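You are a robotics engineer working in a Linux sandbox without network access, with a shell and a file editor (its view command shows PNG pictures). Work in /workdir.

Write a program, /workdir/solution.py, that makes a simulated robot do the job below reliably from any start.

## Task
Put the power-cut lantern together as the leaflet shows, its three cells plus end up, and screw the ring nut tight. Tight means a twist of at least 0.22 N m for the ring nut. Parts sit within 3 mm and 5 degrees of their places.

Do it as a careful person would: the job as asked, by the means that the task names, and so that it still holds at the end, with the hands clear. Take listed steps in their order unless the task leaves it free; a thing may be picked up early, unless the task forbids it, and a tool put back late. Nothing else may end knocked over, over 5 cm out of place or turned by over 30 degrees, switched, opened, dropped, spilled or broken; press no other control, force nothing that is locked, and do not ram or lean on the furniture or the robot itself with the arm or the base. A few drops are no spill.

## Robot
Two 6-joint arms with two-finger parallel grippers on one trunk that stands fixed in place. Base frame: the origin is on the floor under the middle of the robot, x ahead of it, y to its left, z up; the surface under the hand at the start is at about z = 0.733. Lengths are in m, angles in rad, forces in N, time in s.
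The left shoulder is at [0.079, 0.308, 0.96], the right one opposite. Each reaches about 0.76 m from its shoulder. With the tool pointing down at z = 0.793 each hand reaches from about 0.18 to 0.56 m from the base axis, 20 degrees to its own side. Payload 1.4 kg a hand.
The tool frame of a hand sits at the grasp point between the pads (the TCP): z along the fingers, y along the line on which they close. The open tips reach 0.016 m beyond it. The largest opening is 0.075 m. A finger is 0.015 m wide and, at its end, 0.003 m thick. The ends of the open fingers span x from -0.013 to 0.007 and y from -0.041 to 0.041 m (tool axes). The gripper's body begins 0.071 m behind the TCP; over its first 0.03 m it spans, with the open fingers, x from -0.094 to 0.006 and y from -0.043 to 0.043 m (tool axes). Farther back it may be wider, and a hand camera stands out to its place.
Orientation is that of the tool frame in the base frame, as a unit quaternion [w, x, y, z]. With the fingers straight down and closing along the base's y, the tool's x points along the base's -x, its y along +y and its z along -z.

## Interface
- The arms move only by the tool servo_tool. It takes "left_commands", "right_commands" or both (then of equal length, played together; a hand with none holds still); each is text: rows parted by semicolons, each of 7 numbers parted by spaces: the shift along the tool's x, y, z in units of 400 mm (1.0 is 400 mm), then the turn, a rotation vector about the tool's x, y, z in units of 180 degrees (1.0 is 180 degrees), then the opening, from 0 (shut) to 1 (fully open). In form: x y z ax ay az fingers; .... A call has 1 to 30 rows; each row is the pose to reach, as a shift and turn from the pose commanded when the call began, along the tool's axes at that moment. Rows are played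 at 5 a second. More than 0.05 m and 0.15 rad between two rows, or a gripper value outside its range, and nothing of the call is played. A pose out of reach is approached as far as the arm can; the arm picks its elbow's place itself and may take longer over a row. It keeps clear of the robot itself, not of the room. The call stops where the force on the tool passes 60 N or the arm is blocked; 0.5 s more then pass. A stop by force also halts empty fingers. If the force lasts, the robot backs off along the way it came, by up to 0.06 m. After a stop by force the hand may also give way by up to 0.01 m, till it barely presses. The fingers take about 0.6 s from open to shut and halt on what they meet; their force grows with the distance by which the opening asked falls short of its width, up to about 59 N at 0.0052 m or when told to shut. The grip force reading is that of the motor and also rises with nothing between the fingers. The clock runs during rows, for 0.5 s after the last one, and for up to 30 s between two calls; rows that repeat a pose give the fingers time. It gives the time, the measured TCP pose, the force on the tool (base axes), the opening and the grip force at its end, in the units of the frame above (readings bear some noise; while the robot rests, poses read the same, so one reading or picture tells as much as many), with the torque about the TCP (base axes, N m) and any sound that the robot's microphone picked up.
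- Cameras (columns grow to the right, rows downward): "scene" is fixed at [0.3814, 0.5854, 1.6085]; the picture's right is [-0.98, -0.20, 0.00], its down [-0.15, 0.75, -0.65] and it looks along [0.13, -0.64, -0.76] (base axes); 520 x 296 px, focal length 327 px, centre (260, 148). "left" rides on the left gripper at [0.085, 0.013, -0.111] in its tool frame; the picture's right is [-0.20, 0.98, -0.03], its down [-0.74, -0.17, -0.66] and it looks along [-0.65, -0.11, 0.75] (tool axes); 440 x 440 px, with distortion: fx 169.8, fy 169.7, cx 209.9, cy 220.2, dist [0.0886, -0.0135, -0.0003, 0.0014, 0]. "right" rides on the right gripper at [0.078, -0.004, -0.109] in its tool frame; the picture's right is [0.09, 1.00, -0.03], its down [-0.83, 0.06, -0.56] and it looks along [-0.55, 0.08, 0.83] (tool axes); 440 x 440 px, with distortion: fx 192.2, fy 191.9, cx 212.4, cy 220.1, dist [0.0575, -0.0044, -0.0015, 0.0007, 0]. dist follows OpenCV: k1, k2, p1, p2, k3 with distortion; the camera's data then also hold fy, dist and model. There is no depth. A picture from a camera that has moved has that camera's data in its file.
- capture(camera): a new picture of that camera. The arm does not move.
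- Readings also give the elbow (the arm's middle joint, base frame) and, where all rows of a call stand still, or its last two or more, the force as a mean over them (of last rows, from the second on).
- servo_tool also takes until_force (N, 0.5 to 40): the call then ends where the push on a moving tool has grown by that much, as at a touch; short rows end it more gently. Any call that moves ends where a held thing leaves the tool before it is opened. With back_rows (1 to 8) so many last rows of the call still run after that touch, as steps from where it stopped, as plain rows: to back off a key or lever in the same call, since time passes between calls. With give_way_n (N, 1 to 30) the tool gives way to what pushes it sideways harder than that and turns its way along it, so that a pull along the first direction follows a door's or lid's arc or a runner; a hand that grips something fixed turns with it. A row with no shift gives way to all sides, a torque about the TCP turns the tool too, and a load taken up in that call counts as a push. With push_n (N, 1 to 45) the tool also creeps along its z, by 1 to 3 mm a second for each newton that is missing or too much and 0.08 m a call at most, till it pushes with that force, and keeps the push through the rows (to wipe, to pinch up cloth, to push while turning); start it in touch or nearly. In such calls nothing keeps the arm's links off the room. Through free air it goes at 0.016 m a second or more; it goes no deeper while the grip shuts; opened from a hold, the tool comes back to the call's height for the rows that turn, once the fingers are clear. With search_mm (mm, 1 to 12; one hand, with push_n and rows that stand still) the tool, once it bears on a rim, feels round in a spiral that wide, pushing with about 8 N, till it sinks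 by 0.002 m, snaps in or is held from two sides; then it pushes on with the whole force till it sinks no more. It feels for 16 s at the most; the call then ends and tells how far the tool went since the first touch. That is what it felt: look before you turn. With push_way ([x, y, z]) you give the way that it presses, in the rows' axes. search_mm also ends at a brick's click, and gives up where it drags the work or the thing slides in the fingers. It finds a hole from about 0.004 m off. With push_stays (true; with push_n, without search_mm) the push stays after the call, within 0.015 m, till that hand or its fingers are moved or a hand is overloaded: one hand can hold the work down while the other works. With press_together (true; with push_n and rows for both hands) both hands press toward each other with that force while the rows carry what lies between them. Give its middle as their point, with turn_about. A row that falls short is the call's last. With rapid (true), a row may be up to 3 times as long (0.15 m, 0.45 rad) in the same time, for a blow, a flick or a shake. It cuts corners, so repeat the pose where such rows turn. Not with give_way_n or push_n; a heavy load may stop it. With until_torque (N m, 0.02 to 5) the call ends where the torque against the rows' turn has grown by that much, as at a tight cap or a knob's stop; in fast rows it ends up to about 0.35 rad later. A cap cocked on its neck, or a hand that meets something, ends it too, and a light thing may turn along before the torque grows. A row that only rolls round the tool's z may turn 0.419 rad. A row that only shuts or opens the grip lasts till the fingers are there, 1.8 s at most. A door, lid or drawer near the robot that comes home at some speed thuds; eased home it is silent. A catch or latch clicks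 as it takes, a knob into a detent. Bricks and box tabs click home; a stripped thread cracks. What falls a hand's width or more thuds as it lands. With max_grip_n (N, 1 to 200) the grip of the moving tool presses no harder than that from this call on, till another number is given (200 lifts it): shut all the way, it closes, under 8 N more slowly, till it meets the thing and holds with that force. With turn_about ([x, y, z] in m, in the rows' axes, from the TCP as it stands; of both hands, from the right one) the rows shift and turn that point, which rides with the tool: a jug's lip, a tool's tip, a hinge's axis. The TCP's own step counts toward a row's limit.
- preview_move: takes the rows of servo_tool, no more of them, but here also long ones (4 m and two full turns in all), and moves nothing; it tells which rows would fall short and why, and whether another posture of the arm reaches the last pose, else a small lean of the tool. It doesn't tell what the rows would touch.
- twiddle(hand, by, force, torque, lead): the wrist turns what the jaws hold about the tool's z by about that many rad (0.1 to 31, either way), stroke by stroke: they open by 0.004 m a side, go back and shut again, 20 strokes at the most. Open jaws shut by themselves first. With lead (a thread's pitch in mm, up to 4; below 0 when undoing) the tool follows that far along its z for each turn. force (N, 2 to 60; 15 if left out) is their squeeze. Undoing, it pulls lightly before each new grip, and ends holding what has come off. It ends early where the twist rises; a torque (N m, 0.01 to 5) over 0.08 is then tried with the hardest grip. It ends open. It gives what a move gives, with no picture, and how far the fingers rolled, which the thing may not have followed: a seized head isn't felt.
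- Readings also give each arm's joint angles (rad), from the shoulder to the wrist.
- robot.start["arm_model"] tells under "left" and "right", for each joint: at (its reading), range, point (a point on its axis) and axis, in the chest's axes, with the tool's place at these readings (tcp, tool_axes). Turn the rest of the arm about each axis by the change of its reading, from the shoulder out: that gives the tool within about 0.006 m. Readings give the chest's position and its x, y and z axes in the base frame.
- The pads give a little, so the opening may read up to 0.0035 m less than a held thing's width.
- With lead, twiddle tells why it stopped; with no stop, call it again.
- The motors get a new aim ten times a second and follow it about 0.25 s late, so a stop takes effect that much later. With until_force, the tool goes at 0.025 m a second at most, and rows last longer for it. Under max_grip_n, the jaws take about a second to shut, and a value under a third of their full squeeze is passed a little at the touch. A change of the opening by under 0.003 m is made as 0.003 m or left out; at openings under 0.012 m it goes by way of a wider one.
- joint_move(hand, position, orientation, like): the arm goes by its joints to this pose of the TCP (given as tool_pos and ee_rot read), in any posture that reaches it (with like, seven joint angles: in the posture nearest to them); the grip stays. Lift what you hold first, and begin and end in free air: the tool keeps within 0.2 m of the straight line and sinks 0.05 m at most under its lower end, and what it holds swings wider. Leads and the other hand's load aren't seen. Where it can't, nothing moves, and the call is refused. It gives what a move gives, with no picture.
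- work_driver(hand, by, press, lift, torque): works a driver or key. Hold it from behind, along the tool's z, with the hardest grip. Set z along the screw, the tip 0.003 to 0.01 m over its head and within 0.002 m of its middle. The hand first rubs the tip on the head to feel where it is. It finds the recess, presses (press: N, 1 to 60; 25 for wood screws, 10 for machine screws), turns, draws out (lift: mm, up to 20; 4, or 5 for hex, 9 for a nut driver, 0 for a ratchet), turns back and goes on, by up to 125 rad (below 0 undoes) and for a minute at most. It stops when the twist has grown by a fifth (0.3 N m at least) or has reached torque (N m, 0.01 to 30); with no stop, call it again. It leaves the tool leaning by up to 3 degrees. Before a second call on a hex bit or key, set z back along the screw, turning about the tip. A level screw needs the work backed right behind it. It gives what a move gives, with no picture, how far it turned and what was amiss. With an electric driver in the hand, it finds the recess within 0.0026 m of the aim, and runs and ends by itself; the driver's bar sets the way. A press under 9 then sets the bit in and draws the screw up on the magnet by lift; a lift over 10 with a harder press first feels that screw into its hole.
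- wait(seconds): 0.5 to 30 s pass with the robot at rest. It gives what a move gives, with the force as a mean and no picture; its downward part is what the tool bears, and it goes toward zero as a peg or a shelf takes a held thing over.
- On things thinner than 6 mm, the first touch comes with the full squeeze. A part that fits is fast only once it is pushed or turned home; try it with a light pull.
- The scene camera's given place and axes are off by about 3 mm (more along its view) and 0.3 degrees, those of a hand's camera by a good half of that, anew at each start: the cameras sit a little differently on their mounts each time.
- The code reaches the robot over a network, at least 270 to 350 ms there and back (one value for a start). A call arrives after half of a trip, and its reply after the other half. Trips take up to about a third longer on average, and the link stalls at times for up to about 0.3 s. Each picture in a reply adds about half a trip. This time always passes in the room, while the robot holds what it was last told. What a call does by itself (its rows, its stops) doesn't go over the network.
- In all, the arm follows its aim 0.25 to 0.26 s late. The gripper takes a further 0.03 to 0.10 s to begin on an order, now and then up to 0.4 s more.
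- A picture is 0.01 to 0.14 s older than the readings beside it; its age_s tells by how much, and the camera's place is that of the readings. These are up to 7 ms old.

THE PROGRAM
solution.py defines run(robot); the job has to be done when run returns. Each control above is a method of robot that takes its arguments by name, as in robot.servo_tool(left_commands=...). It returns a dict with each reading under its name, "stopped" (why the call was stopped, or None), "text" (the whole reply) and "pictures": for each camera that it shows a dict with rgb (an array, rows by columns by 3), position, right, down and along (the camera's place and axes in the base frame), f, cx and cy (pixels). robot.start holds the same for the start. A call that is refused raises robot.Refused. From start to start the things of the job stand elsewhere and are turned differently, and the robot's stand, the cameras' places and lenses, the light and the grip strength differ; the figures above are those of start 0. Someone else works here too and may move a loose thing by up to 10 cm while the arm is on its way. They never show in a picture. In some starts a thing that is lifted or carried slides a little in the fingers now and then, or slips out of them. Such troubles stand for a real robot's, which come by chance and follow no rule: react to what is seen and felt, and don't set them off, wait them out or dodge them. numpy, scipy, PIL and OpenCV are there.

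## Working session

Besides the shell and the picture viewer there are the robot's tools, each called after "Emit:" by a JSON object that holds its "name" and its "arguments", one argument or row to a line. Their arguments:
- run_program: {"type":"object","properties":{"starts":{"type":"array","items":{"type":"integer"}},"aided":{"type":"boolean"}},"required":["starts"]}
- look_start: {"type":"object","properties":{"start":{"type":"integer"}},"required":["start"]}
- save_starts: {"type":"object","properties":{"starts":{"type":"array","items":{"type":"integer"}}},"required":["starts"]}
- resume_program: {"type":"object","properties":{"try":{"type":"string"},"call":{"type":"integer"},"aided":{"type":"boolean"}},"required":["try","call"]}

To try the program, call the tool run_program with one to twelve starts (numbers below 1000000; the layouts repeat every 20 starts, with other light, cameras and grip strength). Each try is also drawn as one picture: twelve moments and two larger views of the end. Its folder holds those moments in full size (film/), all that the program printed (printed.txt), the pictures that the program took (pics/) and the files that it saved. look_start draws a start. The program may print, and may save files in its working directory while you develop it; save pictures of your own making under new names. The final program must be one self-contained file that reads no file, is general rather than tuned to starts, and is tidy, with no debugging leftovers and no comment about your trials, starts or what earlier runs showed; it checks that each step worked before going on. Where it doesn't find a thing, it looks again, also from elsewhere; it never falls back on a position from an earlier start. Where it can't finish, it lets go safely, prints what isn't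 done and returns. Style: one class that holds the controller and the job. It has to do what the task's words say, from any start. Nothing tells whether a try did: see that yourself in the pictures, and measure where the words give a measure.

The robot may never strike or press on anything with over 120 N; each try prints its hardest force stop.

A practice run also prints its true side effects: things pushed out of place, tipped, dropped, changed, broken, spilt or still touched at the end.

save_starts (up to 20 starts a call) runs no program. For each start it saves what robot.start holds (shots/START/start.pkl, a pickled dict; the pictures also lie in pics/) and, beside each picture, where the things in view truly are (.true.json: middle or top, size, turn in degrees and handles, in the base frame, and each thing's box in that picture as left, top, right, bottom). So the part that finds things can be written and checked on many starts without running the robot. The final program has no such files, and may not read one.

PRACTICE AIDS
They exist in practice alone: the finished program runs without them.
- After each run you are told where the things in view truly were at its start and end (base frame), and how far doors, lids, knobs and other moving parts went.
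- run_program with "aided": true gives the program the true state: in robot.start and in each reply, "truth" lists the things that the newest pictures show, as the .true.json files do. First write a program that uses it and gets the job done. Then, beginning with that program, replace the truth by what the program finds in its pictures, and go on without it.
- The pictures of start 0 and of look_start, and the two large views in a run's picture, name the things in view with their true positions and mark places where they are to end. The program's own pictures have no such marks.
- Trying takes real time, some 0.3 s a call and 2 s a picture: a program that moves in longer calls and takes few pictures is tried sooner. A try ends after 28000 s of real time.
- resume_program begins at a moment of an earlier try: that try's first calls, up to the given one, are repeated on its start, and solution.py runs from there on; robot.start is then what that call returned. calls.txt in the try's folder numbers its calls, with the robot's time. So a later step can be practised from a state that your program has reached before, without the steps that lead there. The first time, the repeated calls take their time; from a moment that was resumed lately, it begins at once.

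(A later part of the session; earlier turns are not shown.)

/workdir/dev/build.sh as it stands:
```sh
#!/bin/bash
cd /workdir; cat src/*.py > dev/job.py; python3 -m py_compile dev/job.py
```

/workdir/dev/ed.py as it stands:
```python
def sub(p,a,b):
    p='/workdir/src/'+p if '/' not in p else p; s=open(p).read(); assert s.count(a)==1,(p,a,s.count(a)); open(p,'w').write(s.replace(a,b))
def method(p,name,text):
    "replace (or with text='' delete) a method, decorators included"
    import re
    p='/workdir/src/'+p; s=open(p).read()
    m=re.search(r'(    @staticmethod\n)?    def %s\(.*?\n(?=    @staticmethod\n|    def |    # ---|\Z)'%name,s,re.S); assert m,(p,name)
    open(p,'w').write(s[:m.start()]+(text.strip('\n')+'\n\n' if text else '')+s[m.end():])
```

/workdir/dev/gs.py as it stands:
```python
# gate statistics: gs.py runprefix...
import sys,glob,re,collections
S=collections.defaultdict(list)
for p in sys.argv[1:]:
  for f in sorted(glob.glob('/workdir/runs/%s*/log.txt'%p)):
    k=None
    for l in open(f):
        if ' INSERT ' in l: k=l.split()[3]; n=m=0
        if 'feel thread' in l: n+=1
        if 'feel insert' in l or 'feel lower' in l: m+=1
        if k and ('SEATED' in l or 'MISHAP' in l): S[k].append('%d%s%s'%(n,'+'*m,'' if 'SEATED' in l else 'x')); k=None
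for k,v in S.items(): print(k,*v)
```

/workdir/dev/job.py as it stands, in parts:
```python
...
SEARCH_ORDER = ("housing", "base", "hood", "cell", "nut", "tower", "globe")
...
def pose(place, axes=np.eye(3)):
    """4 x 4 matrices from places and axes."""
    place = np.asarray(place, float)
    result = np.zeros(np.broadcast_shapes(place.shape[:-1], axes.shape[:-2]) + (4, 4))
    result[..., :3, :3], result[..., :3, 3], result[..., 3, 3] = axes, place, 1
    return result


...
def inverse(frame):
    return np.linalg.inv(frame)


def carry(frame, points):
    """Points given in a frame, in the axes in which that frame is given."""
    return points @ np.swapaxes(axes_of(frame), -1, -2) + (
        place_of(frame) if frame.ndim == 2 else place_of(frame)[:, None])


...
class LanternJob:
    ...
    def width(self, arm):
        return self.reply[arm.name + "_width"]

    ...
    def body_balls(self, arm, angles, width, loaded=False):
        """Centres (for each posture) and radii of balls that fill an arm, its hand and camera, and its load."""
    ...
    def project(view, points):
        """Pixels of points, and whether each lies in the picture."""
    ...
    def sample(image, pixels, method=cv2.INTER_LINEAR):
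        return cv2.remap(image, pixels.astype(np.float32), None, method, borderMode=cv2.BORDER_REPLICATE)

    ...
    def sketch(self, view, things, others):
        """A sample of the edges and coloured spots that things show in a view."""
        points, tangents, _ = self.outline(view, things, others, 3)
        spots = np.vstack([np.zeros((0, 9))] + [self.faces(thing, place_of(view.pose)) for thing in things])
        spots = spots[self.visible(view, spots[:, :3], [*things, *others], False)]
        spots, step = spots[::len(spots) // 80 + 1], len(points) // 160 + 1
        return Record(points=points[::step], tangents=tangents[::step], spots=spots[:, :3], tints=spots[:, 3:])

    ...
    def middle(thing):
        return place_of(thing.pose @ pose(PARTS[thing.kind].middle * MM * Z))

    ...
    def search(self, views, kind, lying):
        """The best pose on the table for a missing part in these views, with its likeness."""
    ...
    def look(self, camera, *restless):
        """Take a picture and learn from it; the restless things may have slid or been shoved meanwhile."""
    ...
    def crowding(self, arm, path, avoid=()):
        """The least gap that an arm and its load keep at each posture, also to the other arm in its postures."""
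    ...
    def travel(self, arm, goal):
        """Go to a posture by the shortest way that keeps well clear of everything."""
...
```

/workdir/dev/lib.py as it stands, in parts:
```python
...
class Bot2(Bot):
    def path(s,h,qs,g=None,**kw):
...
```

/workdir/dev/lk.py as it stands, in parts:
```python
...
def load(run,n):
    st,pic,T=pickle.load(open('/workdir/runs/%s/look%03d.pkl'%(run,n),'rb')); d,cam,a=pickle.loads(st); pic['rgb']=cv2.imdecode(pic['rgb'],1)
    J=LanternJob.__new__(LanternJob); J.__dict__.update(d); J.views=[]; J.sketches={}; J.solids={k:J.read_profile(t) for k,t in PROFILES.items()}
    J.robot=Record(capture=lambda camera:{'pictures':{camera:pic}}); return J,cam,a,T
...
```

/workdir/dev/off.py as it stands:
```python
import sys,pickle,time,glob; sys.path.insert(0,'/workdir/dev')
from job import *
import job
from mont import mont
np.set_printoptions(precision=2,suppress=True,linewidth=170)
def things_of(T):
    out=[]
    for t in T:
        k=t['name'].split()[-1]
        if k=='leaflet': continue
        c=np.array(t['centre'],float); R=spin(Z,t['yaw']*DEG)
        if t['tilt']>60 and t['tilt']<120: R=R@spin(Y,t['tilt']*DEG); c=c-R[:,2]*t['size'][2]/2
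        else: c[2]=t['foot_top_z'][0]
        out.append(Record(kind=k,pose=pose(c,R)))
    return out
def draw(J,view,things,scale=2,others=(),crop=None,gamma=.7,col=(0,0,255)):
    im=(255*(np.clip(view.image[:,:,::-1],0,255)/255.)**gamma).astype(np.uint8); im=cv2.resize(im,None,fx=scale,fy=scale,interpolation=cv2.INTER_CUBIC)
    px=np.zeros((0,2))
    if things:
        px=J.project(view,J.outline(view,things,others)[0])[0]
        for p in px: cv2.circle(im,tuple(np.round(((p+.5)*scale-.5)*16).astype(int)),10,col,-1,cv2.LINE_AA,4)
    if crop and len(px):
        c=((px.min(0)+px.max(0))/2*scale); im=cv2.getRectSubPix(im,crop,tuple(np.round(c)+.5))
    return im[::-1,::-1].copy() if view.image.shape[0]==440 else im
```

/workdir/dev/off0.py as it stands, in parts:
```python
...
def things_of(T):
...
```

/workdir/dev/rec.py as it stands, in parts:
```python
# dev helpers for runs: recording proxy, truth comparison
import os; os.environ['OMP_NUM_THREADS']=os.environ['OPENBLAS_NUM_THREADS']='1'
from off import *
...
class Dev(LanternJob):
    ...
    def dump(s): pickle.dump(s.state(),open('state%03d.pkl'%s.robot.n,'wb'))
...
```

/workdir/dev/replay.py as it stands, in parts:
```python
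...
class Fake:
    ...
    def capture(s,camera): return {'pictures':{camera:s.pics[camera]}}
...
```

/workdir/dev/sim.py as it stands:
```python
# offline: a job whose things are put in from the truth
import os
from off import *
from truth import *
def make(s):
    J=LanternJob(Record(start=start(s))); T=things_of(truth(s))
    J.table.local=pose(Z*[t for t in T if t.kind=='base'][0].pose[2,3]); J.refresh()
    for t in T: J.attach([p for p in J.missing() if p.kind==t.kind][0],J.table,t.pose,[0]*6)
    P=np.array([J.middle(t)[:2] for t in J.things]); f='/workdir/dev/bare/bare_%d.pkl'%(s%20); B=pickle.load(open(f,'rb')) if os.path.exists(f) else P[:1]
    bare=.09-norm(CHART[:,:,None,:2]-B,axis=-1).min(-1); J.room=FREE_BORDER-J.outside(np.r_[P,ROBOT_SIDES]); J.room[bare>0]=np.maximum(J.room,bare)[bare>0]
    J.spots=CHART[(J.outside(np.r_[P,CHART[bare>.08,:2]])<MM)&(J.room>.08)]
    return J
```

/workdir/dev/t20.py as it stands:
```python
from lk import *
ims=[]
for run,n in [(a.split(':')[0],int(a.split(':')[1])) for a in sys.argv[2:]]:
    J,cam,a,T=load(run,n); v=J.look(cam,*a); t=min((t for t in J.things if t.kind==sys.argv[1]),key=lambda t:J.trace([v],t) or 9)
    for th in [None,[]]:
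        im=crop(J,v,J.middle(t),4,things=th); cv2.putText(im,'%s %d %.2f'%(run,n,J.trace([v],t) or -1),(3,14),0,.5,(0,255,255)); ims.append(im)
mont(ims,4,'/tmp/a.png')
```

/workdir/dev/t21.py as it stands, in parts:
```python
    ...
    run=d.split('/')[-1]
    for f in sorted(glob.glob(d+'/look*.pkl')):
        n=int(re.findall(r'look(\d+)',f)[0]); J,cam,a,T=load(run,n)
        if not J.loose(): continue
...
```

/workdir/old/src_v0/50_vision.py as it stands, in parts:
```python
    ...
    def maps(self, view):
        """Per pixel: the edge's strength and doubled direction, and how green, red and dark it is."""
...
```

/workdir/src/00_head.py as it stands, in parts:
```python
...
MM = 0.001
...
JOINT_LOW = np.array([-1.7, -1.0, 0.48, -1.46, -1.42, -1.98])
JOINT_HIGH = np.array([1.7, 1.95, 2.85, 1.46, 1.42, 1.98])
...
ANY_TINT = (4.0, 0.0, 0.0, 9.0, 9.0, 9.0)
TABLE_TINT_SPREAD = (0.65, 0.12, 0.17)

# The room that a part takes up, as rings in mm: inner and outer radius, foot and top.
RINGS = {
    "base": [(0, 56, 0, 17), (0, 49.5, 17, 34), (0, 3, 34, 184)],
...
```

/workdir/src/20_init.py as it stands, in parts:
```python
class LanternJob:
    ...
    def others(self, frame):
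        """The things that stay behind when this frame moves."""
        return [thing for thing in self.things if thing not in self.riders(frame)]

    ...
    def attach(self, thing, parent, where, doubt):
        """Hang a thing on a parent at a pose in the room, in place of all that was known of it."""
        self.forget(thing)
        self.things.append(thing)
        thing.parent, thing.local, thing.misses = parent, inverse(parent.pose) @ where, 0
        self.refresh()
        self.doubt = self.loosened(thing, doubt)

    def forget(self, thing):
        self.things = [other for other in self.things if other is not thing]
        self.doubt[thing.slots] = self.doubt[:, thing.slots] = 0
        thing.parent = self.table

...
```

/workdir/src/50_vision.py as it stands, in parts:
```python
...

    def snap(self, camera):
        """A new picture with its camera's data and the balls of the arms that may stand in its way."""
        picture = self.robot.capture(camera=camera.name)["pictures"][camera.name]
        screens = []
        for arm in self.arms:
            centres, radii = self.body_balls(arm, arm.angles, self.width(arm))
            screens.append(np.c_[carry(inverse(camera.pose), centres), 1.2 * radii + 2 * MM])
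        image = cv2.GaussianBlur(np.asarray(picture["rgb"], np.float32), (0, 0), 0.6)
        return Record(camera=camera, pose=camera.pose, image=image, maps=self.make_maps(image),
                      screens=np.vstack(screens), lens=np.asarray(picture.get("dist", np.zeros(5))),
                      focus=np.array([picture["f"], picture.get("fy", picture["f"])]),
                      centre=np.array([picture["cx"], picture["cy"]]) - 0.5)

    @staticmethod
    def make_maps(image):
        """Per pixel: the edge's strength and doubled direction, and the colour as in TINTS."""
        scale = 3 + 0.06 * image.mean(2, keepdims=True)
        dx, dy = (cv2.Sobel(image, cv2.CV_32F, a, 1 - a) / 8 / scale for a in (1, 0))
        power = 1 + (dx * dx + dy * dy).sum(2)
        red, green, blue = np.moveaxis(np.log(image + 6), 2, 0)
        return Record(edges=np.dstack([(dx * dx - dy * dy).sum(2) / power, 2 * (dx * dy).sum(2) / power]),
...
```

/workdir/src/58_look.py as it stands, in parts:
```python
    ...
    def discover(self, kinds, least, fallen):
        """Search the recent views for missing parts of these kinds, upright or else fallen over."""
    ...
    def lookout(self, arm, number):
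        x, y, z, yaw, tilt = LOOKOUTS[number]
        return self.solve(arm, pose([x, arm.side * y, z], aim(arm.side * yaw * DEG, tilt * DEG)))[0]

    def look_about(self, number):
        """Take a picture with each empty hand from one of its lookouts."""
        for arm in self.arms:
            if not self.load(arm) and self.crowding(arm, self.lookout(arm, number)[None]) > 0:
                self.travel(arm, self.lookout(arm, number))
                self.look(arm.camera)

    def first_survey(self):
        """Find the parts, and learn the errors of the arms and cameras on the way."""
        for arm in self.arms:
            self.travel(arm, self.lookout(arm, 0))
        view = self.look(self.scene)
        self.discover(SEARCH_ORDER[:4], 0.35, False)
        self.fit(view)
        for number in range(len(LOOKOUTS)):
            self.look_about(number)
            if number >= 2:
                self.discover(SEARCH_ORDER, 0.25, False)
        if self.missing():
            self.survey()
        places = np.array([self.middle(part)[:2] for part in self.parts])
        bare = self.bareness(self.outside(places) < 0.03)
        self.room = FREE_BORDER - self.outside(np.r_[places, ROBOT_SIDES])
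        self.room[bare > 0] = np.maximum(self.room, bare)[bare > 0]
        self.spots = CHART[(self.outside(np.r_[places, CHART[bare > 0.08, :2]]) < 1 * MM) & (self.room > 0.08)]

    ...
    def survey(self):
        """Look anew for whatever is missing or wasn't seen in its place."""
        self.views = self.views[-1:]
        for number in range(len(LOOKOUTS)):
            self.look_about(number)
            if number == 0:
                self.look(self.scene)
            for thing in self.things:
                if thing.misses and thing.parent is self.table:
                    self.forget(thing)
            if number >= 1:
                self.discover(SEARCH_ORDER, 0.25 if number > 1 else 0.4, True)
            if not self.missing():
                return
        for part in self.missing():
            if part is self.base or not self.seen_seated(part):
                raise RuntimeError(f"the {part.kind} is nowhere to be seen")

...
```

View /tmp/a.png

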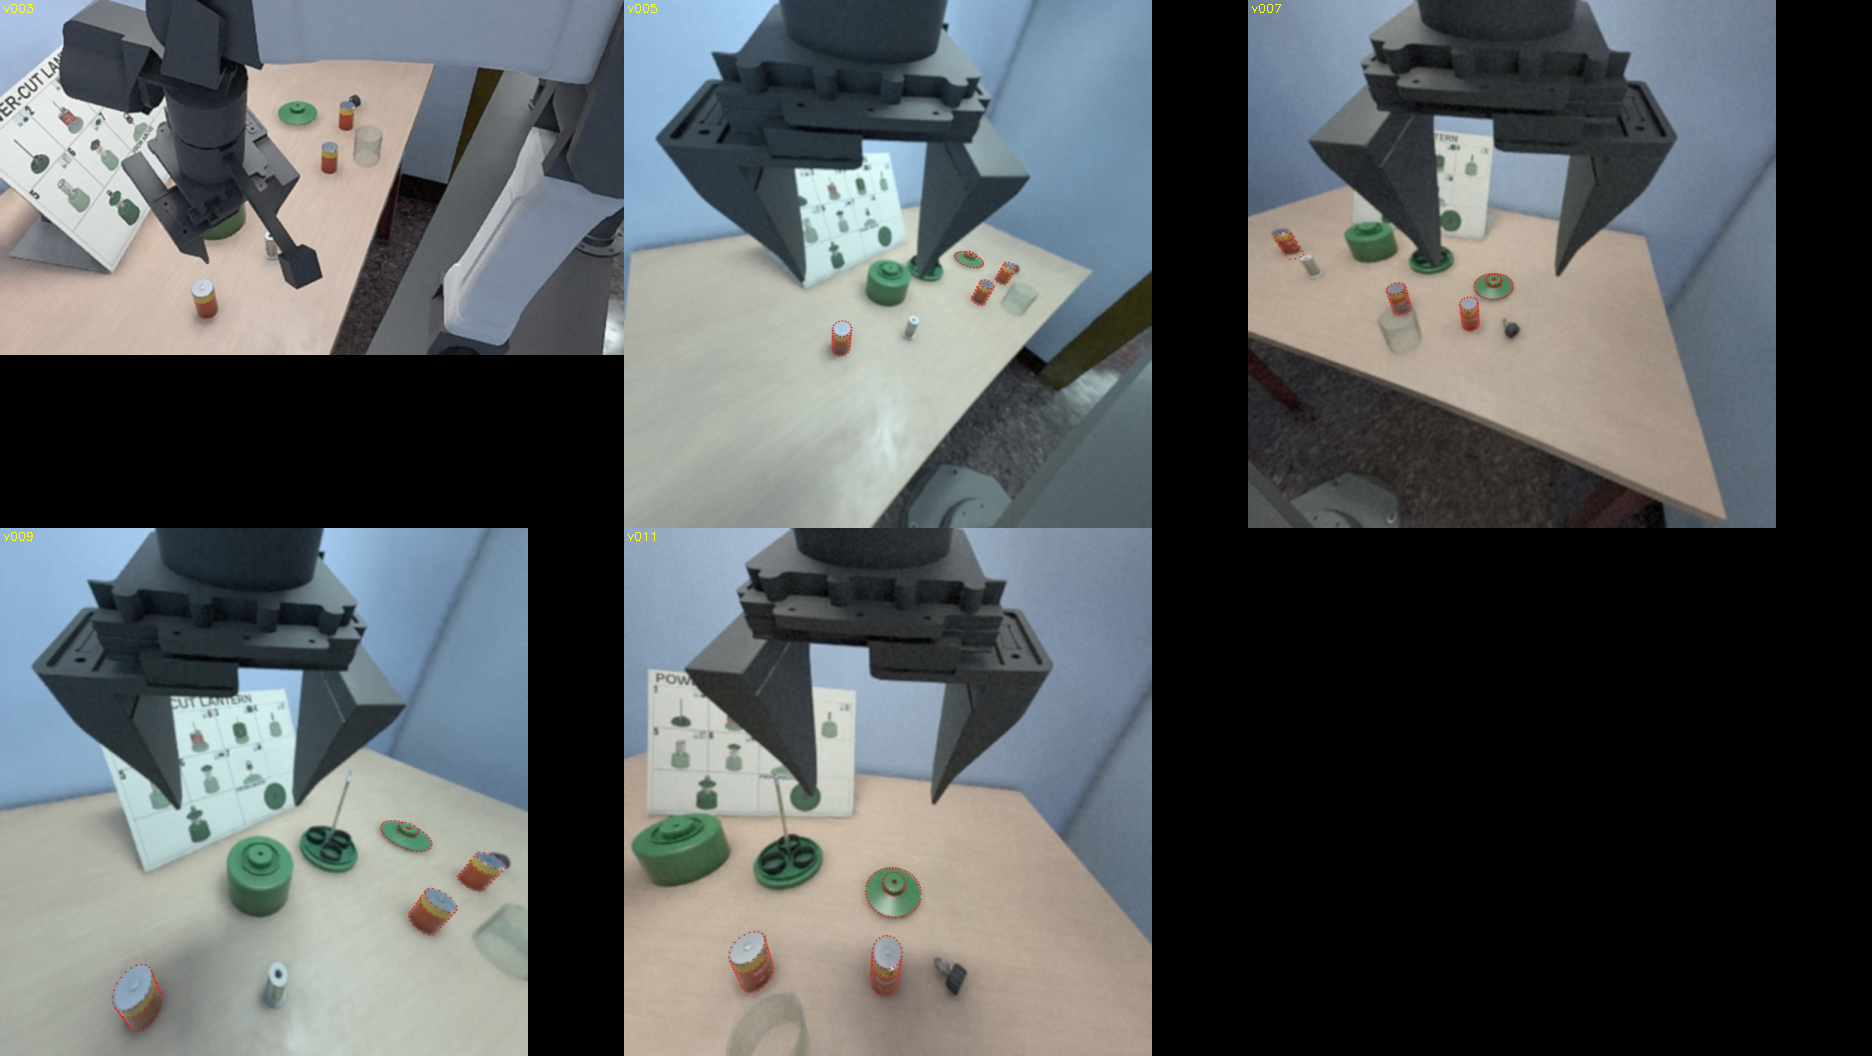

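```bash
cd /workdir/dev; cat > t23.py <<'E'
import os; os.environ['OMP_NUM_THREADS']=os.environ['OPENBLAS_NUM_THREADS']='1'
from lk import *
import glob,re
rows=[]; done=set()
runs=[]
for d in sorted(glob.glob('/workdir/runs/0[23]*'))[::-1]:
    st=d.split('start')[1]
    if st not in done and len(glob.glob(d+'/look*.pkl'))>40 and os.path.exists(d+'/look003.pkl'): done.add(st); runs.append(d)
for d in runs[int(sys.argv[1])::2]:
    run=d.split('/')[-1]; fs=sorted(glob.glob(d+'/look*.pkl'))
    for f in fs[1:9]+fs[9:100:7]:
        n=int(re.findall(r'look(\d+)',f)[0])
        try: J,cam,a,T=load(run,n); v=J.look(cam,*a)
        except Exception as e: print(run,n,repr(e)); break
        c=carry(v.pose,v.screens[:,:3]); px,ok=J.project(v,c); ok&=v.screens[:,3]>.006
        grey=J.sample(v.image,px[ok][None])[0]
        out={}
        for t in J.things:
            if t.parent is J.table:
                s=J.sketch(v,[t],J.others(t))
                if len(s.spots)>10:
                    col=J.sample(v.image,J.project(v,s.spots)[0][None])[0]
                    for k,val in TINTS.items():
                        m=(s.tints==val).all(1)
                        if m.sum()>5: out.setdefault(k,[]).extend(col[m])
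        rows.append((run,n,cam.name,grey,out))
pickle.dump(rows,open('/tmp/col_%s.pkl'%sys.argv[1],'wb'))
E
(timeout 570 python3 t23.py 0 & timeout 570 python3 t23.py 1; wait); ls /tmp/col*
```

```text
/tmp/col_0.pkl
/tmp/col_1.pkl
```

```bash
cd /workdir/dev; cat > t24.py <<'E'
import pickle,numpy as np
np.set_printoptions(precision=2,suppress=True,linewidth=150)
R=pickle.load(open('/tmp/col_0.pkl','rb'))+pickle.load(open('/tmp/col_1.pkl','rb'))
def tint(c):
    r,g,b=np.moveaxis(np.log(np.asarray(c)+6),-1,0); return np.stack([(r+g+b)/3,r-g,g-b],-1)
print(len(R),len({r[0] for r in R}))
for cam in ['hand','scene']:
    Q=[r for r in R if (r[2]=='scene')==(cam=='scene') and len(r[3])]
    G=np.array([np.median(tint(r[3]),0) for r in Q]); print(cam,len(Q),'n',np.percentile([len(r[3]) for r in Q],[0,50]),'grey',G.mean(0),G.std(0))
    keys=sorted({(r[0],r[2]) for r in Q}); print(' within',np.sqrt(np.mean([G[[ (r[0],r[2])==k for r in Q]].var(0) for k in keys],0)))
    for k in 'gkmrywc':
        S=[(np.median(tint(r[4][k]),0),g) for r,g in zip(Q,G) if k in r[4]]
        if len(S)<5: continue
        A,B=map(np.array,zip(*S)); sl=[np.polyfit(B[:,i],A[:,i],1)[0] for i in range(3)]
        print(' ',k,len(A),'mean',A.mean(0),'sd',A.std(0),'slope',np.array(sl),'resid',(A-B).std(0),'within pic',np.mean([tint(r[4][k]).std(0) for r in Q if k in r[4]],0))
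for k in sorted({(r[0],r[2]) for r in R if r[2]!='scene'}):
    g=np.median([np.median(tint(r[3]),0) for r in R if (r[0],r[2])==k],0)
    if np.abs(g[1:]-[-.03,-.02]).max()>.1: print(k,g)
E
python3 t24.py
```

```text
483 23
hand 479 n [56. 68.] grey [ 3.5  -0.01 -0.07] [0.19 0.06 0.06]
 within [0.15 0.02 0.03]
  g 449 mean [ 4.11 -0.42  0.3 ] sd [0.27 0.1  0.08] slope [0.82 0.96 0.87] resid [0.23 0.08 0.06] within pic [0.33 0.19 0.08]
  k 373 mean [ 3.52 -0.12  0.14] sd [0.38 0.2  0.11] slope [0.15 1.12 0.68] resid [0.41 0.19 0.11] within pic [0.42 0.2  0.11]
  m 347 mean [ 4.67 -0.02 -0.01] sd [0.34 0.1  0.12] slope [0.92 0.73 0.92] resid [0.29 0.09 0.1 ] within pic [0.28 0.09 0.09]
  r 274 mean [4.01 0.62 0.23] sd [0.2  0.14 0.15] slope [0.68 1.   0.43] resid [0.17 0.13 0.15] within pic [0.25 0.2  0.1 ]
  y 272 mean [4.4  0.21 0.53] sd [0.18 0.07 0.16] slope [0.58 0.8  0.63] resid [0.16 0.05 0.16] within pic [0.17 0.08 0.18]
  w 132 mean [4.72 0.06 0.1 ] sd [0.23 0.04 0.07] slope [0.66 0.69 0.61] resid [0.21 0.03 0.07] within pic [0.24 0.04 0.08]
  c 172 mean [4.78 0.04 0.12] sd [0.17 0.06 0.08] slope [0.36 0.7  0.72] resid [0.19 0.04 0.07] within pic [0.1  0.03 0.03]
scene 4 n [79. 80.] grey [ 3.64 -0.04 -0.08] [0.06 0.03 0.05]
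 within [0.02 0.   0.  ]
('025_start15', 'right') [ 3.7   0.07 -0.03]
('026_start19', 'left') [ 3.51 -0.1  -0.17]
('026_start38', 'left') [ 3.55  0.03 -0.16]
('030_start22', 'left') [ 3.52 -0.07 -0.24]
('030_start23', 'left') [ 3.28 -0.01 -0.14]
('030_start3', 'left') [ 3.41  0.01 -0.12]
('030_start3', 'right') [ 3.54 -0.04 -0.13]
('030_start34', 'left') [ 3.61 -0.23 -0.1 ]
```

```bash
cd /workdir/dev; python3 - <<'E'
from ed import *
method('50_vision.py','snap','''    def snap(self, camera):
        """A new picture with its camera's data and the balls of the arms that may stand in its way."""
        picture = self.robot.capture(camera=camera.name)["pictures"][camera.name]
        balls = np.vstack([np.c_[self.body_balls(arm, arm.angles, self.width(arm))] for arm in self.arms])
        image = cv2.GaussianBlur(np.asarray(picture["rgb"], np.float32), (0, 0), 0.6)
        view = Record(camera=camera, pose=camera.pose, image=image, maps=self.make_maps(image),
                      screens=np.c_[carry(inverse(camera.pose), balls[:, :3]), 1.2 * balls[:, 3] + 2 * MM],
                      lens=np.asarray(picture.get("dist", np.zeros(5))),
                      focus=np.array([picture["f"], picture.get("fy", picture["f"])]),
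                      centre=np.array([picture["cx"], picture["cy"]]) - 0.5)
        self.balance(view, balls[balls[:, 3] > 3 * MM, :3])
        return view

    def balance(self, view, points):
        """Take a camera's colour cast out of its tints, by how it shows these points of the grey arms."""
        pixels, seen = self.project(view, points)
        if np.count_nonzero(seen) > 20:
            grey = np.median(self.sample(view.maps.tints, pixels[None, seen])[0], 0)
            view.maps.tints -= np.clip((grey - ARM_TINT) * CAST_SHARE, -0.3, 0.3)
''')
sub('00_head.py','''TABLE_TINT_SPREAD = (0.65, 0.12, 0.17)
''','''TABLE_TINT_SPREAD = (0.65, 0.12, 0.17)
# What the arms look like, and which share of a difference from that is put down to the camera and the light.
ARM_TINT, CAST_SHARE = (3.5, -0.01, -0.07), (0.5, 0.95, 0.8)
''')
method('58_look.py','look_about','''    def look_about(self, number):
        """Take a picture with each empty hand from one of its lookouts, or from near it if that didn't help before."""
        for arm in self.arms:
            angles = self.lookout(arm, number) + self.random.normal(0, 0.12, 6) * (self.retries > 1)
            angles = np.clip(angles, JOINT_LOW + 0.05, JOINT_HIGH - 0.05)
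            if not self.load(arm) and self.crowding(arm, angles[None]) > 0.01:
                self.travel(arm, angles)
                self.look(arm.camera)
''')
E
./build.sh; cat > t25.py <<'E'
import os; os.environ['OMP_NUM_THREADS']=os.environ['OPENBLAS_NUM_THREADS']='1'
from lk import *
import glob,re
for run in sys.argv[1:]:
    fs=sorted(glob.glob('/workdir/runs/%s/look*.pkl'%run))[:9]; views=[]
    for f in fs:
        J,cam,a,T=load(run,int(re.findall(r'look(\d+)',f)[0])); views.append(J.look(cam,*a))
    views[0].pose=J.scene.pose; o=run
    for kind in ('tower','globe','nut','base'):
        p=[q for q in J.parts if q.kind==kind][0]; had=p in J.things; w=p.pose.copy(); m=J.middle(p)
        false=max(J.search(views,kind,l).likeness for l in {False,kind=='nut'}) if kind!='base' else 0
        J.forget(p); r=J.search(views,kind,kind=='nut')
        o+=' | %s %.2f (%.2f) %.0f'%(kind,r.likeness,false,norm(J.middle(r)-m)/MM if r.likeness else -1)
        J.attach(p,J.table,w if had else r.pose,[1]*6)
    print(o,flush=True)
E
python3 -c "
from sim import *
J=make(0)
for a in J.arms: print([np.round(np.minimum(J.lookout(a,n)-JOINT_LOW,JOINT_HIGH-J.lookout(a,n)).min(),2) for n in range(4)],[np.round(J.crowding(a,J.lookout(a,n)[None]),3) for n in range(4)])"
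(timeout 560 python3 t25.py 030_start34 030_start22 030_start23 030_start14 030_start20 030_start25 & timeout 560 python3 t25.py 026_start19 026_start38 030_start3 030_start28 030_start29 030_start30; wait)
```

```text
[np.float64(0.19), np.float64(0.51), np.float64(0.11), np.float64(0.2)] [array([0.07]), array([0.12]), array([0.01]), array([0.13])]
[np.float64(0.19), np.float64(0.51), np.float64(0.11), np.float64(0.2)] [array([0.11]), array([0.12]), array([0.07]), array([0.13])]
030_start34 | tower 0.42 (0.42) 432 | globe 0.47 (0.20) 1 | nut 0.39 (0.20) 0 | base 0.37 (0.00) 1
026_start19 | tower 0.42 (0.17) 1 | globe 0.53 (0.24) 0 | nut 0.48 (0.15) 1 | base 0.43 (0.00) 1
030_start22 | tower 0.47 (0.20) 1 | globe 0.42 (0.25) 0 | nut 0.46 (0.12) 1 | base 0.44 (0.00) 1
026_start38 | tower 0.47 (0.16) 0 | globe 0.50 (0.19) 1 | nut 0.43 (0.15) 0 | base 0.41 (0.00) 0
030_start23 | tower 0.39 (0.22) 1 | globe 0.46 (0.27) 1 | nut 0.42 (0.18) 0 | base 0.39 (0.00) 1
030_start3 | tower 0.43 (0.18) 1 | globe 0.49 (0.23) 1 | nut 0.38 (0.17) 1 | base 0.47 (0.00) 2
030_start14 | tower 0.45 (0.18) 1 | globe 0.46 (0.21) 1 | nut 0.50 (0.17) 1 | base 0.42 (0.00) 0
030_start28 | tower 0.43 (0.15) 0 | globe 0.42 (0.27) 1 | nut 0.44 (0.21) 0 | base 0.45 (0.00) 0
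030_start20 | tower 0.48 (0.20) 1 | globe 0.40 (0.24) 0 | nut 0.45 (0.16) 0 | base 0.36 (0.00) 0
030_start25 | tower 0.44 (0.21) 1 | globe 0.46 (0.27) 1 | nut 0.36 (0.21) 1 | base 0.35 (0.00) 1
030_start29 | tower 0.48 (0.21) 0 | globe 0.43 (0.24) 1 | nut 0.47 (0.16) 1 | base 0.40 (0.00) 1
030_start30 | tower 0.46 (0.17) 1 | globe 0.39 (0.21) 1 | nut 0.37 (0.15) 1 | base 0.40 (0.00) 2
```

```bash
cd /workdir/dev; python3 - <<'E'
from ed import *
sub('58_look.py','''        for arm in self.arms:
            angles = self.lookout(arm, number) + self.random.normal(0, 0.12, 6) * (self.retries > 1)
            angles = np.clip(angles, JOINT_LOW + 0.05, JOINT_HIGH - 0.05)
            if not self.load(arm) and self.crowding(arm, angles[None]) > 0.01:''','''        spread, margin = (0.12, 0.02) if self.retries > 1 else (0, 0)
        for arm in self.arms:
            angles = self.random.normal(self.lookout(arm, number), spread).clip(JOINT_LOW + 0.1, JOINT_HIGH - 0.1)
            if not self.load(arm) and self.crowding(arm, angles[None]) > margin:''')
sub('58_look.py','self.discover(SEARCH_ORDER, 0.25, False)','self.discover(SEARCH_ORDER, 0.29, False)')
sub('58_look.py','self.discover(SEARCH_ORDER, 0.25 if number > 1 else 0.4, True)','self.discover(SEARCH_ORDER, 0.29 - 0.01 * self.retries if number > 1 else 0.4, True)')
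E
./build.sh; cd ../runs; for s in 25 29 30 31 35; do echo == $s; grep -B2 -E "MISHAP" 030_start$s/log.txt | cut -c1-190;  awk '/MISHAP/{p=1} p&&/search/{print} /PICK/{p=0}' 030_start$s/log.txt; done; python3 ../dev/gs.py 030; grep -c "out of reach" 030*/log.txt
```

```text
== 25
#176 t459 l travel pick miss 0.1 -0.1 -0.3 lift 0.00 w 40.9 Fz 0 Mz 0.06 
#177 t459 look left fix -1.2 0.6 0.2   [ to*15 ba66 ]  CATCH tower 12 4 -1/0 -0 14
#177 t459 MISHAP the tower isn't where it was advance > pick > check
#188 t480 search tower False 0.46 [0.3825 0.0738 0.7494] [0. 0. 1.]
#188 t480 search tower True 0.34 [ 0.2419 -0.317   0.7359] [ 0.9805 -0.1964  0.    ]
== 29
#55 t198 l travel bring miss -12.2 -1.0 -5.7 lift 1.00 w 32.0 Fz 0 Mz -0.02  rel -15.5 -2.2 75.4 tilt 3.1 0.4
#56 t198 look left fix -0.2 0.7 -1.0  rel -14.9 -2.4 74.3 tilt 2.4 1.0  true 66 -32 74 [ ba*9 ce*84 ] 
#56 t198 MISHAP the base isn't where it was advance > insert > check
#64 t212 search base False 0.26 [0.2917 0.2358 0.754 ] [0. 0. 1.]
#66 t221 search base False 0.29 [0.2922 0.2372 0.7539] [0. 0. 1.]
== 30
#21 t106 l travel pick miss 1.0 1.7 -1.4 lift 0.00 w 36.0 Fz -1 Mz 0.00 
#22 t106 look left fix -2.3 0.3 -0.1   [ ba*7 ] 
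#22 t106 MISHAP the base isn't where it was advance > pick > check
#33 t129 search base False 0.43 [0.511  0.0808 0.7447] [0. 0. 1.]
== 31
#70 t251 r travel pick miss 0.9 -0.1 1.2 lift 0.00 w 54.5 Fz 2 Mz 0.05 
#71 t251 look right fix 2.1 2.5 0.0   [ ce*8 ] 
#71 t251 MISHAP the cell isn't where it was advance > pick > check
#82 t273 search cell False 0.56 [ 0.6106 -0.2435  0.7655] [0. 0. 1.]
#82 t273 search cell True 0.15 [ 0.6118 -0.2491  0.7518] [ 0.5542 -0.8324  0.    ]
== 35
#121 !! stopped in row 9 (right hand): the held thing left the tool; the commanded pose is now the measured one
#123 t357 r hoist pick miss 3.6 0.6 12.5 lift 0.00 w 0.0 Fz -0 Mz 0.03 
#123 t357 MISHAP stopped in row 9 (right hand): the held thing left the tool; the commanded pose is now the measured one advance > pick > hoist > follow > play
#134 t378 search cell False 0.40 [ 0.4413 -0.322   0.7518] [0. 0. 1.]
#134 t378 search cell True 0.11 [ 0.442  -0.3284  0.7381] [ 0.8303 -0.5573  0.    ]
cell 1 1 1 1 1 2 1 1 1 1 1 1 1 1 1 1 1 1 0x 1 1 1 2 2 2 2 2 1 1 3 1 1 1 1
housing 3 2 3+ 2 3 3 3 6+ 3 2 2+
tower 2 1 2 1 1 1 2 1 2 1 1
globe 1 1 1 2 3 2+++x 1 1 1 2 2 1
hood 1 2 1 1 1 2 1 1 1 1 1
nut 2 1 1 1 2 1 1 1 2 2 1
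030_start14/log.txt:0
030_start20/log.txt:0
030_start22/log.txt:0
030_start23/log.txt:0
030_start25/log.txt:0
030_start28/log.txt:4
030_start29/log.txt:0
030_start3/log.txt:0
030_start30/log.txt:0
030_start31/log.txt:0
030_start34/log.txt:0
030_start35/log.txt:0
```

```bash
cd /workdir/runs; awk '/PICK globe/{p=1} p{print} /SEATED globe/{p=0}' 030_start28/log.txt | cut -c1-165 | sed 's/ Mz [-0-9.]*//; s/lift //' ; grep -A12 "PICK base" 030_start35/log.txt | grep hoist | cut -c1-100;  grep -A9 "PUT base" 030_start35/log.txt | cut -c1-120
```

```text
#185 t461 PICK globe left angle 60 [0.7003 0.0417 0.7586]
#186 t470 r travel park miss 2.3 0.5 -0.0 0.00 w 28.9 Fz -3 
#187 t475 l travel pick miss 0.4 -0.1 -2.3 0.00 w 75.1 Fz 1 
#188 t475 look left fix -0.2 0.9 -1.5   [ gl*62 ] 
#189 t478 l slide pick miss -2.2 1.3 -5.0 0.00 w 75.1 Fz 2 
#190 t478 look left fix -1.6 1.6 -0.4   [ gl*51 ] 
#191 t481 l slide settle miss -1.0 0.2 -2.8 0.00 w 75.1 Fz 2 
#192 t483 l slide settle miss 0.1 -1.0 0.0 0.00 w 75.1 Fz -3 
#193 t486 grip 55.1
#194 t490 l hoist pick miss -1.3 -0.2 -5.9 0.30 w 55.1 Fz 2 
#195 t490 look left fix -0.6 2.5 0.2   [ gl*58 ] 
#195 t490 INSERT globe left
#196 t495 l travel bring miss 1.3 -0.2 2.9 0.30 w 55.1 Fz 1  rel 3.3 -3.0 128.4 tilt -0.3 0.0
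#197 t495 look left fix -3.1 0.3 1.7  rel -0.1 -3.6 130.2 tilt -0.4 0.0  true 4 -6 128 [ ba*86 gl*52 ] 
#198 t501 r travel watch miss -0.7 0.9 1.2 0.00 w 28.9 Fz 2  rel 0.2 -4.3 130.5 tilt -0.6 0.0
#199 t501 look right fix -0.5 -0.3 0.2  rel 1.5 -5.1 130.0 tilt -0.6 0.0  true 4 -6 128 [ ba*70 gl12 ] 
#200 t504 l slide lower miss -0.6 0.4 -1.7 0.20 w 55.1 Fz 1  rel -0.5 0.2 99.0 tilt 0.2 0.1
#201 t506 l slide lower miss 0.1 -0.1 -0.7 0.20 w 55.1 Fz 2  rel 0.3 0.0 70.8 tilt 0.0 -0.2
#202 t508 l slide lower miss 0.7 -0.4 0.3 0.20 w 55.1 Fz 1  rel 0.9 -0.4 42.5 tilt 0.1 -0.2
#203 t511 l slide lower miss -1.6 0.7 -1.7 0.20 w 55.1 Fz 1  rel -1.5 0.7 11.2 tilt 0.1 -0.1
#204 t511 look right fix -0.2 -0.2 0.1  rel 0.0 -1.7 10.0 tilt 0.1 -0.1  true 1 0 9 [ ba*64 gl45 ] 
#205 t511 look left fix -0.3 2.3 -1.0  rel 0.1 0.3 9.1 tilt -0.4 0.1  true 1 0 9 [ ba69 gl*46 ]  CATCH table 
#206 t518 l feel thread miss 2.1 -1.4 9.4 0.20 w 55.1 Fz 7  rel 3.2 -2.0 2.8 tilt -1.2 0.6
#207 t520 l slide lower miss -1.1 -0.1 -0.4 0.20 w 55.1 Fz -3  rel -1.1 -0.1 12.7 tilt 0.1 -0.0
#208 t520 look right fix 0.0 -0.1 0.0  rel -1.8 -0.1 12.8 tilt 0.1 -0.0  true -3 2 13 [ ba*66 gl49 ] 
#209 t520 look left fix -0.2 1.3 0.2  rel -2.6 1.4 13.0 tilt 0.3 -0.1  true -3 2 13 [ ba73 gl*46 ] 
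#210 t524 l slide settle miss 0.2 -0.1 -0.8 0.20 w 55.1 Fz 1  rel 0.2 -0.2 8.7 tilt 0.1 0.0
#211 t530 l feel thread miss 1.1 -0.3 6.9 0.20 w 55.1 Fz 6  rel 2.0 -0.7 0.2 tilt -0.9 0.4
#212 t530 look left fix 0.0 -0.5 -0.4  rel 1.2 -0.9 5.1 tilt -3.7 2.0  true 1 -1 0 [ ba74 gl*41 ]  CATCH globe 1 -1 5/-1 -1 0
#213 t530 look right fix -0.2 0.1 0.1  rel 1.3 -1.0 5.0 tilt -3.7 2.1  true 1 -1 0 [ ba62 gl33 ] 
#215 t539 l feel insert miss 8.3 -4.4 19.2 0.20 w 55.1 Fz 8  rel 10.9 -5.6 7.6 tilt -3.1 1.4
#216 t539 look left fix -4.1 2.1 -2.1  rel 5.9 -3.0 5.8 tilt -1.4 0.7  true 3 -1 3 [ nu16 ba61 gl*43 ]  CATCH table 
#217 t539 look right fix -0.2 -0.1 0.0  rel 6.3 -3.2 5.7 tilt -1.5 0.7  true 3 -1 3 [ ba43 gl22 ] 
#219 t549 l feel insert miss 7.1 -3.8 17.2 0.20 w 55.1 Fz 7  rel 9.5 -4.9 5.6 tilt -2.7 1.2
#220 t549 look left fix -2.3 1.4 0.2  rel 5.6 -2.8 5.7 tilt -1.2 0.5  true 3 -2 3 [ nu0 ba59 gl*44 ] 
#221 t549 look right fix -0.2 -0.1 -0.0  rel 5.9 -2.9 5.6 tilt -1.3 0.6  true 3 -2 3 [ ba38 gl11 ] 
#223 t559 l feel insert miss 6.3 -4.7 16.9 0.20 w 55.1 Fz 9  rel 8.5 -5.9 5.2 tilt -2.5 1.4
#223 t559 MISHAP the globe isn't down in its place advance > insert
#224 t560 grip 55.1
#225 t565 l hoist recover miss 1.5 -0.5 0.3 0.30 w 55.1 Fz 2 
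#226 t566 STEP
#226 t566 SURVEY [('nut', 2)] []
#227 t571 r travel look_about miss 2.7 0.4 -0.6 0.00 w 40.8 Fz -3 
#228 t571 look right fix -6.6 -2.1 4.0   [ ba51 gl38 ] 
#229 t571 look scene fix -0.4 -0.2 0.5   [ ba45 gl49 ] 
#230 t576 r travel look_about miss -2.3 0.4 0.1 0.00 w 40.8 Fz -2 
#231 t576 look right fix -3.4 3.5 -0.3   [ ba71 gl37 ]  CATCH table 
#231 t576 search nut False 0.31 [ 0.4477 -0.1836  0.732 ] [0. 0. 1.]
#231 t576 search nut True 0.34 [ 0.4475 -0.1874  0.7381] [ 0.9826 -0.1855  0.    ]
#232 t589 r travel look_about miss 2.6 -0.0 0.7 0.00 w 40.8 Fz -3 
#233 t589 look right fix -2.3 -4.7 5.2   [ ba54 ] 
#233 t589 search nut False 0.29 [ 0.4471 -0.1839  0.732 ] [0. 0. 1.]
#233 t589 search nut True 0.32 [ 0.4439 -0.1859  0.7381] [ 0.9758 -0.2187  0.    ]
#233 t589 INSERT globe left
#234 t602 r travel park miss -0.3 1.2 -0.1 0.00 w 40.8 Fz 2  rel 11.4 -4.7 121.3 tilt -2.7 1.6
#235 t604 l travel bring miss -0.0 0.1 -0.4 0.30 w 55.1 Fz -3  rel 0.3 -0.6 125.3 tilt 0.0 0.0
#236 t604 look left fix 3.4 -3.5 6.5  rel 2.1 -2.8 131.0 tilt 0.5 -0.4  true -2 -1 123 [ ba*57 gl*29 ]  CATCH table 
#237 t611 r travel watch miss 0.9 0.5 0.5 0.00 w 40.8 Fz -1  rel 2.4 -2.9 132.0 tilt 0.5 -0.4
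#238 t611 look right fix -2.4 1.6 1.0  rel -1.7 -0.4 132.6 tilt 0.5 -0.5  true -2 -1 123 [ ba*71 gl24 ]  CATCH table 
#239 t614 l slide lower miss 0.5 -0.3 -0.9 0.28 w 55.1 Fz 2  rel 0.6 -0.4 101.7 tilt 0.2 -0.1
#240 t616 l slide lower miss -0.6 0.6 -0.8 0.28 w 55.1 Fz 1  rel -0.5 0.5 71.9 tilt 0.1 -0.1
#241 t619 l slide lower miss 0.6 0.4 1.2 0.28 w 55.1 Fz 1  rel 0.7 0.2 44.0 tilt 0.1 -0.1
#242 t621 l slide lower miss -1.2 0.3 -1.9 0.28 w 55.1 Fz 3  rel -1.2 0.2 11.1 tilt 0.2 -0.2
#243 t621 look right fix 0.6 0.4 -0.1  rel -2.4 -4.7 6.6 tilt 0.3 -0.3  true -2 0 2 [ ba*70 gl42 ] 
#244 t621 look left fix 4.5 1.7 0.0  rel -4.6 -3.5 1.7 tilt 1.9 -1.2  true -2 0 2 [ ba29 gl*43 ]  CATCH table  CATCH globe 0 -0 -3/-0 -1 -0
#245 t625 l slide settle miss 0.0 1.5 -0.5 0.28 w 55.1 Fz -2  rel 0.1 1.6 9.2 tilt -0.0 0.0
#246 t626 l slide settle miss -0.8 0.0 -0.3 0.28 w 55.1 Fz -2  rel -0.7 0.1 9.3 tilt -0.1 -0.1
#247 t632 l feel thread miss 1.4 -4.4 4.6 0.28 w 55.1 Fz 3  rel 2.2 -4.7 -2.0 tilt -0.7 0.5
#248 t632 look left fix -3.1 4.9 1.8  rel 0.7 0.0 0.5 tilt 0.0 0.3  true 2 -1 0 [ ba78 gl*46 ]  CATCH table 
#249 t632 look right fix 0.3 -0.0 -0.2  rel 0.8 -0.0 0.6 tilt 0.0 0.3  true 2 -1 0 [ ba68 gl31 ] 
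#251 t638 l slide release miss -0.5 0.5 -1.0 0.00 w 65.1 Fz -2  rel 0.0 0.0 0.0 tilt 0.0 0.0
#252 t638 look right fix 0.3 0.1 -0.3  rel 0.1 0.2 0.2 tilt 0.1 0.1  true 0 0 0 [ ba*61 ] 
#253 t638 look left fix 0.0 1.8 -0.3  rel 0.0 0.2 -0.2 tilt -0.1 0.2  true 0 0 0 [ ba63 ] 
#253 t638 TRACE globe 0.46289400577699236
#253 t638 SEATED globe  rel 0.0 0.2 -0.2 tilt -0.1 0.2
#27 t117 r hoist pick miss -13.8 -6.0 -35.7 lift 4.30 w 5.7 Fz -2 Mz 0.03 
#28 t121 r hoist pick miss -8.9 -4.0 -27.6 lift 8.03 w 5.7 Fz -8 Mz -0.01 
#29 t124 r hoist pick miss 0.5 0.5 -9.4 lift 10.82 w 5.7 Fz -9 Mz -0.02 
#30 t128 r hoist pick miss 1.7 0.2 -1.1 lift 11.72 w 5.7 Fz -8 Mz 0.00 
#31 t128 PUT base right [0.36   0.06   0.7209] [0. 0. 1.]
#32 t134 r travel bring miss 2.8 2.8 2.6 lift 11.72 w 5.7 Fz -8 Mz -0.08 
#33 t134 look right fix -3.4 -5.7 -4.2   [ ba*86 ]  CATCH table 
#34 t137 r slide put_down miss 0.6 0.1 0.0 lift 11.27 w 5.7 Fz -8 Mz -0.03 
#35 t137 look right fix 0.3 -0.1 0.0   [ ba*87 ] 
#36 t141 r slide put_down miss 1.1 0.9 6.6 lift 11.27 w 5.7 Fz -4 Mz -0.02 
#37 t143 r put_down put_down miss -1.4 -1.2 -2.5 lift 0.00 w 5.7 Fz 5 Mz -0.07 
#39 t147 r slide release miss 0.1 0.3 -0.2 lift 0.00 w 35.6 Fz -3 Mz -0.07 
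#40 t147 look right fix 3.2 3.4 2.9   [ ba*85 ]  CATCH table 
#40 t147 STEP
```

```bash
cd /workdir/dev; cat > t26.py <<'E'
from lk import *
import glob,re
run,kind=sys.argv[1:3]; last=None
for f in sorted(glob.glob('/workdir/runs/%s/look*.pkl'%run)):
    n=int(re.findall(r'look(\d+)',f)[0])
    if n>int(sys.argv[3]): break
    J,cam,a,T=load(run,n); p=[t for t in J.things if t.kind==kind]; q=[t for t in things_of(T) if t.kind==kind]
    if p:
        e=J.middle(p[0])/MM
        if last is None or norm(e-last)>2 or n==int(sys.argv[3]): print(n,cam.name,'before look',np.round(e),'true',np.round(J.middle(q[0])/MM) if q else None); last=e
E
python3 t26.py 030_start25 tower 177; grep -h "search tower" ../runs/030_start25/log.txt; grep -h " to[0-9-]" ../runs/030_start25/log.txt | cut -c1-20,60-160 | head; python3 t20.py tower 030_start25:17 030_start25:19 030_start25:177; grep -h -A2 "held thing left" ../runs/*/log.txt | grep MISHAP | sed 's/.*measured one//'; grep -h "out of reach" ../runs/030*/log.txt | cut -c1-220
```

```text
17 left before look [383.  74. 748.] true [384.  72. 746.]
177 left before look [382.  74. 749.] true [384.  72. 746.]
#15 t38 search tower False 0.42 [0.3829 0.074  0.7483] [0. 0. 1.]
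#188 t480 search tower False 0.46 [0.3825 0.0738 0.7494] [0. 0. 1.]
#188 t480 search tower True 0.34 [ 0.2419 -0.317   0.7359] [ 0.9805 -0.1964  0.    ]
#42 t145 look right 
#181 t468 look left 
#183 t470 look right
#184 t470 look scene
 advance > insert > bring > travel > follow > play
 advance > pick > hoist > slide > follow > play
 advance > pick > hoist > slide > follow > play
 advance > pick > hoist > follow > play
#356 !! left hand out of reach, approached as far as the arm can: row 1 (row 1: the arm can't take that pose from this posture; short by 0.0 m and 0.052 rad)
#400 !! left hand out of reach, approached as far as the arm can: row 1 (row 1: the arm can't take that pose from this posture; short by 0.0 m and 0.052 rad)
#412 !! left hand out of reach, approached as far as the arm can: row 1 (row 1: the arm can't take that pose from this posture; short by 0.0 m and 0.052 rad)
#427 !! left hand out of reach, approached as far as the arm can: row 1 (row 1: the arm can't take that pose from this posture; short by 0.0 m and 0.052 rad)
```

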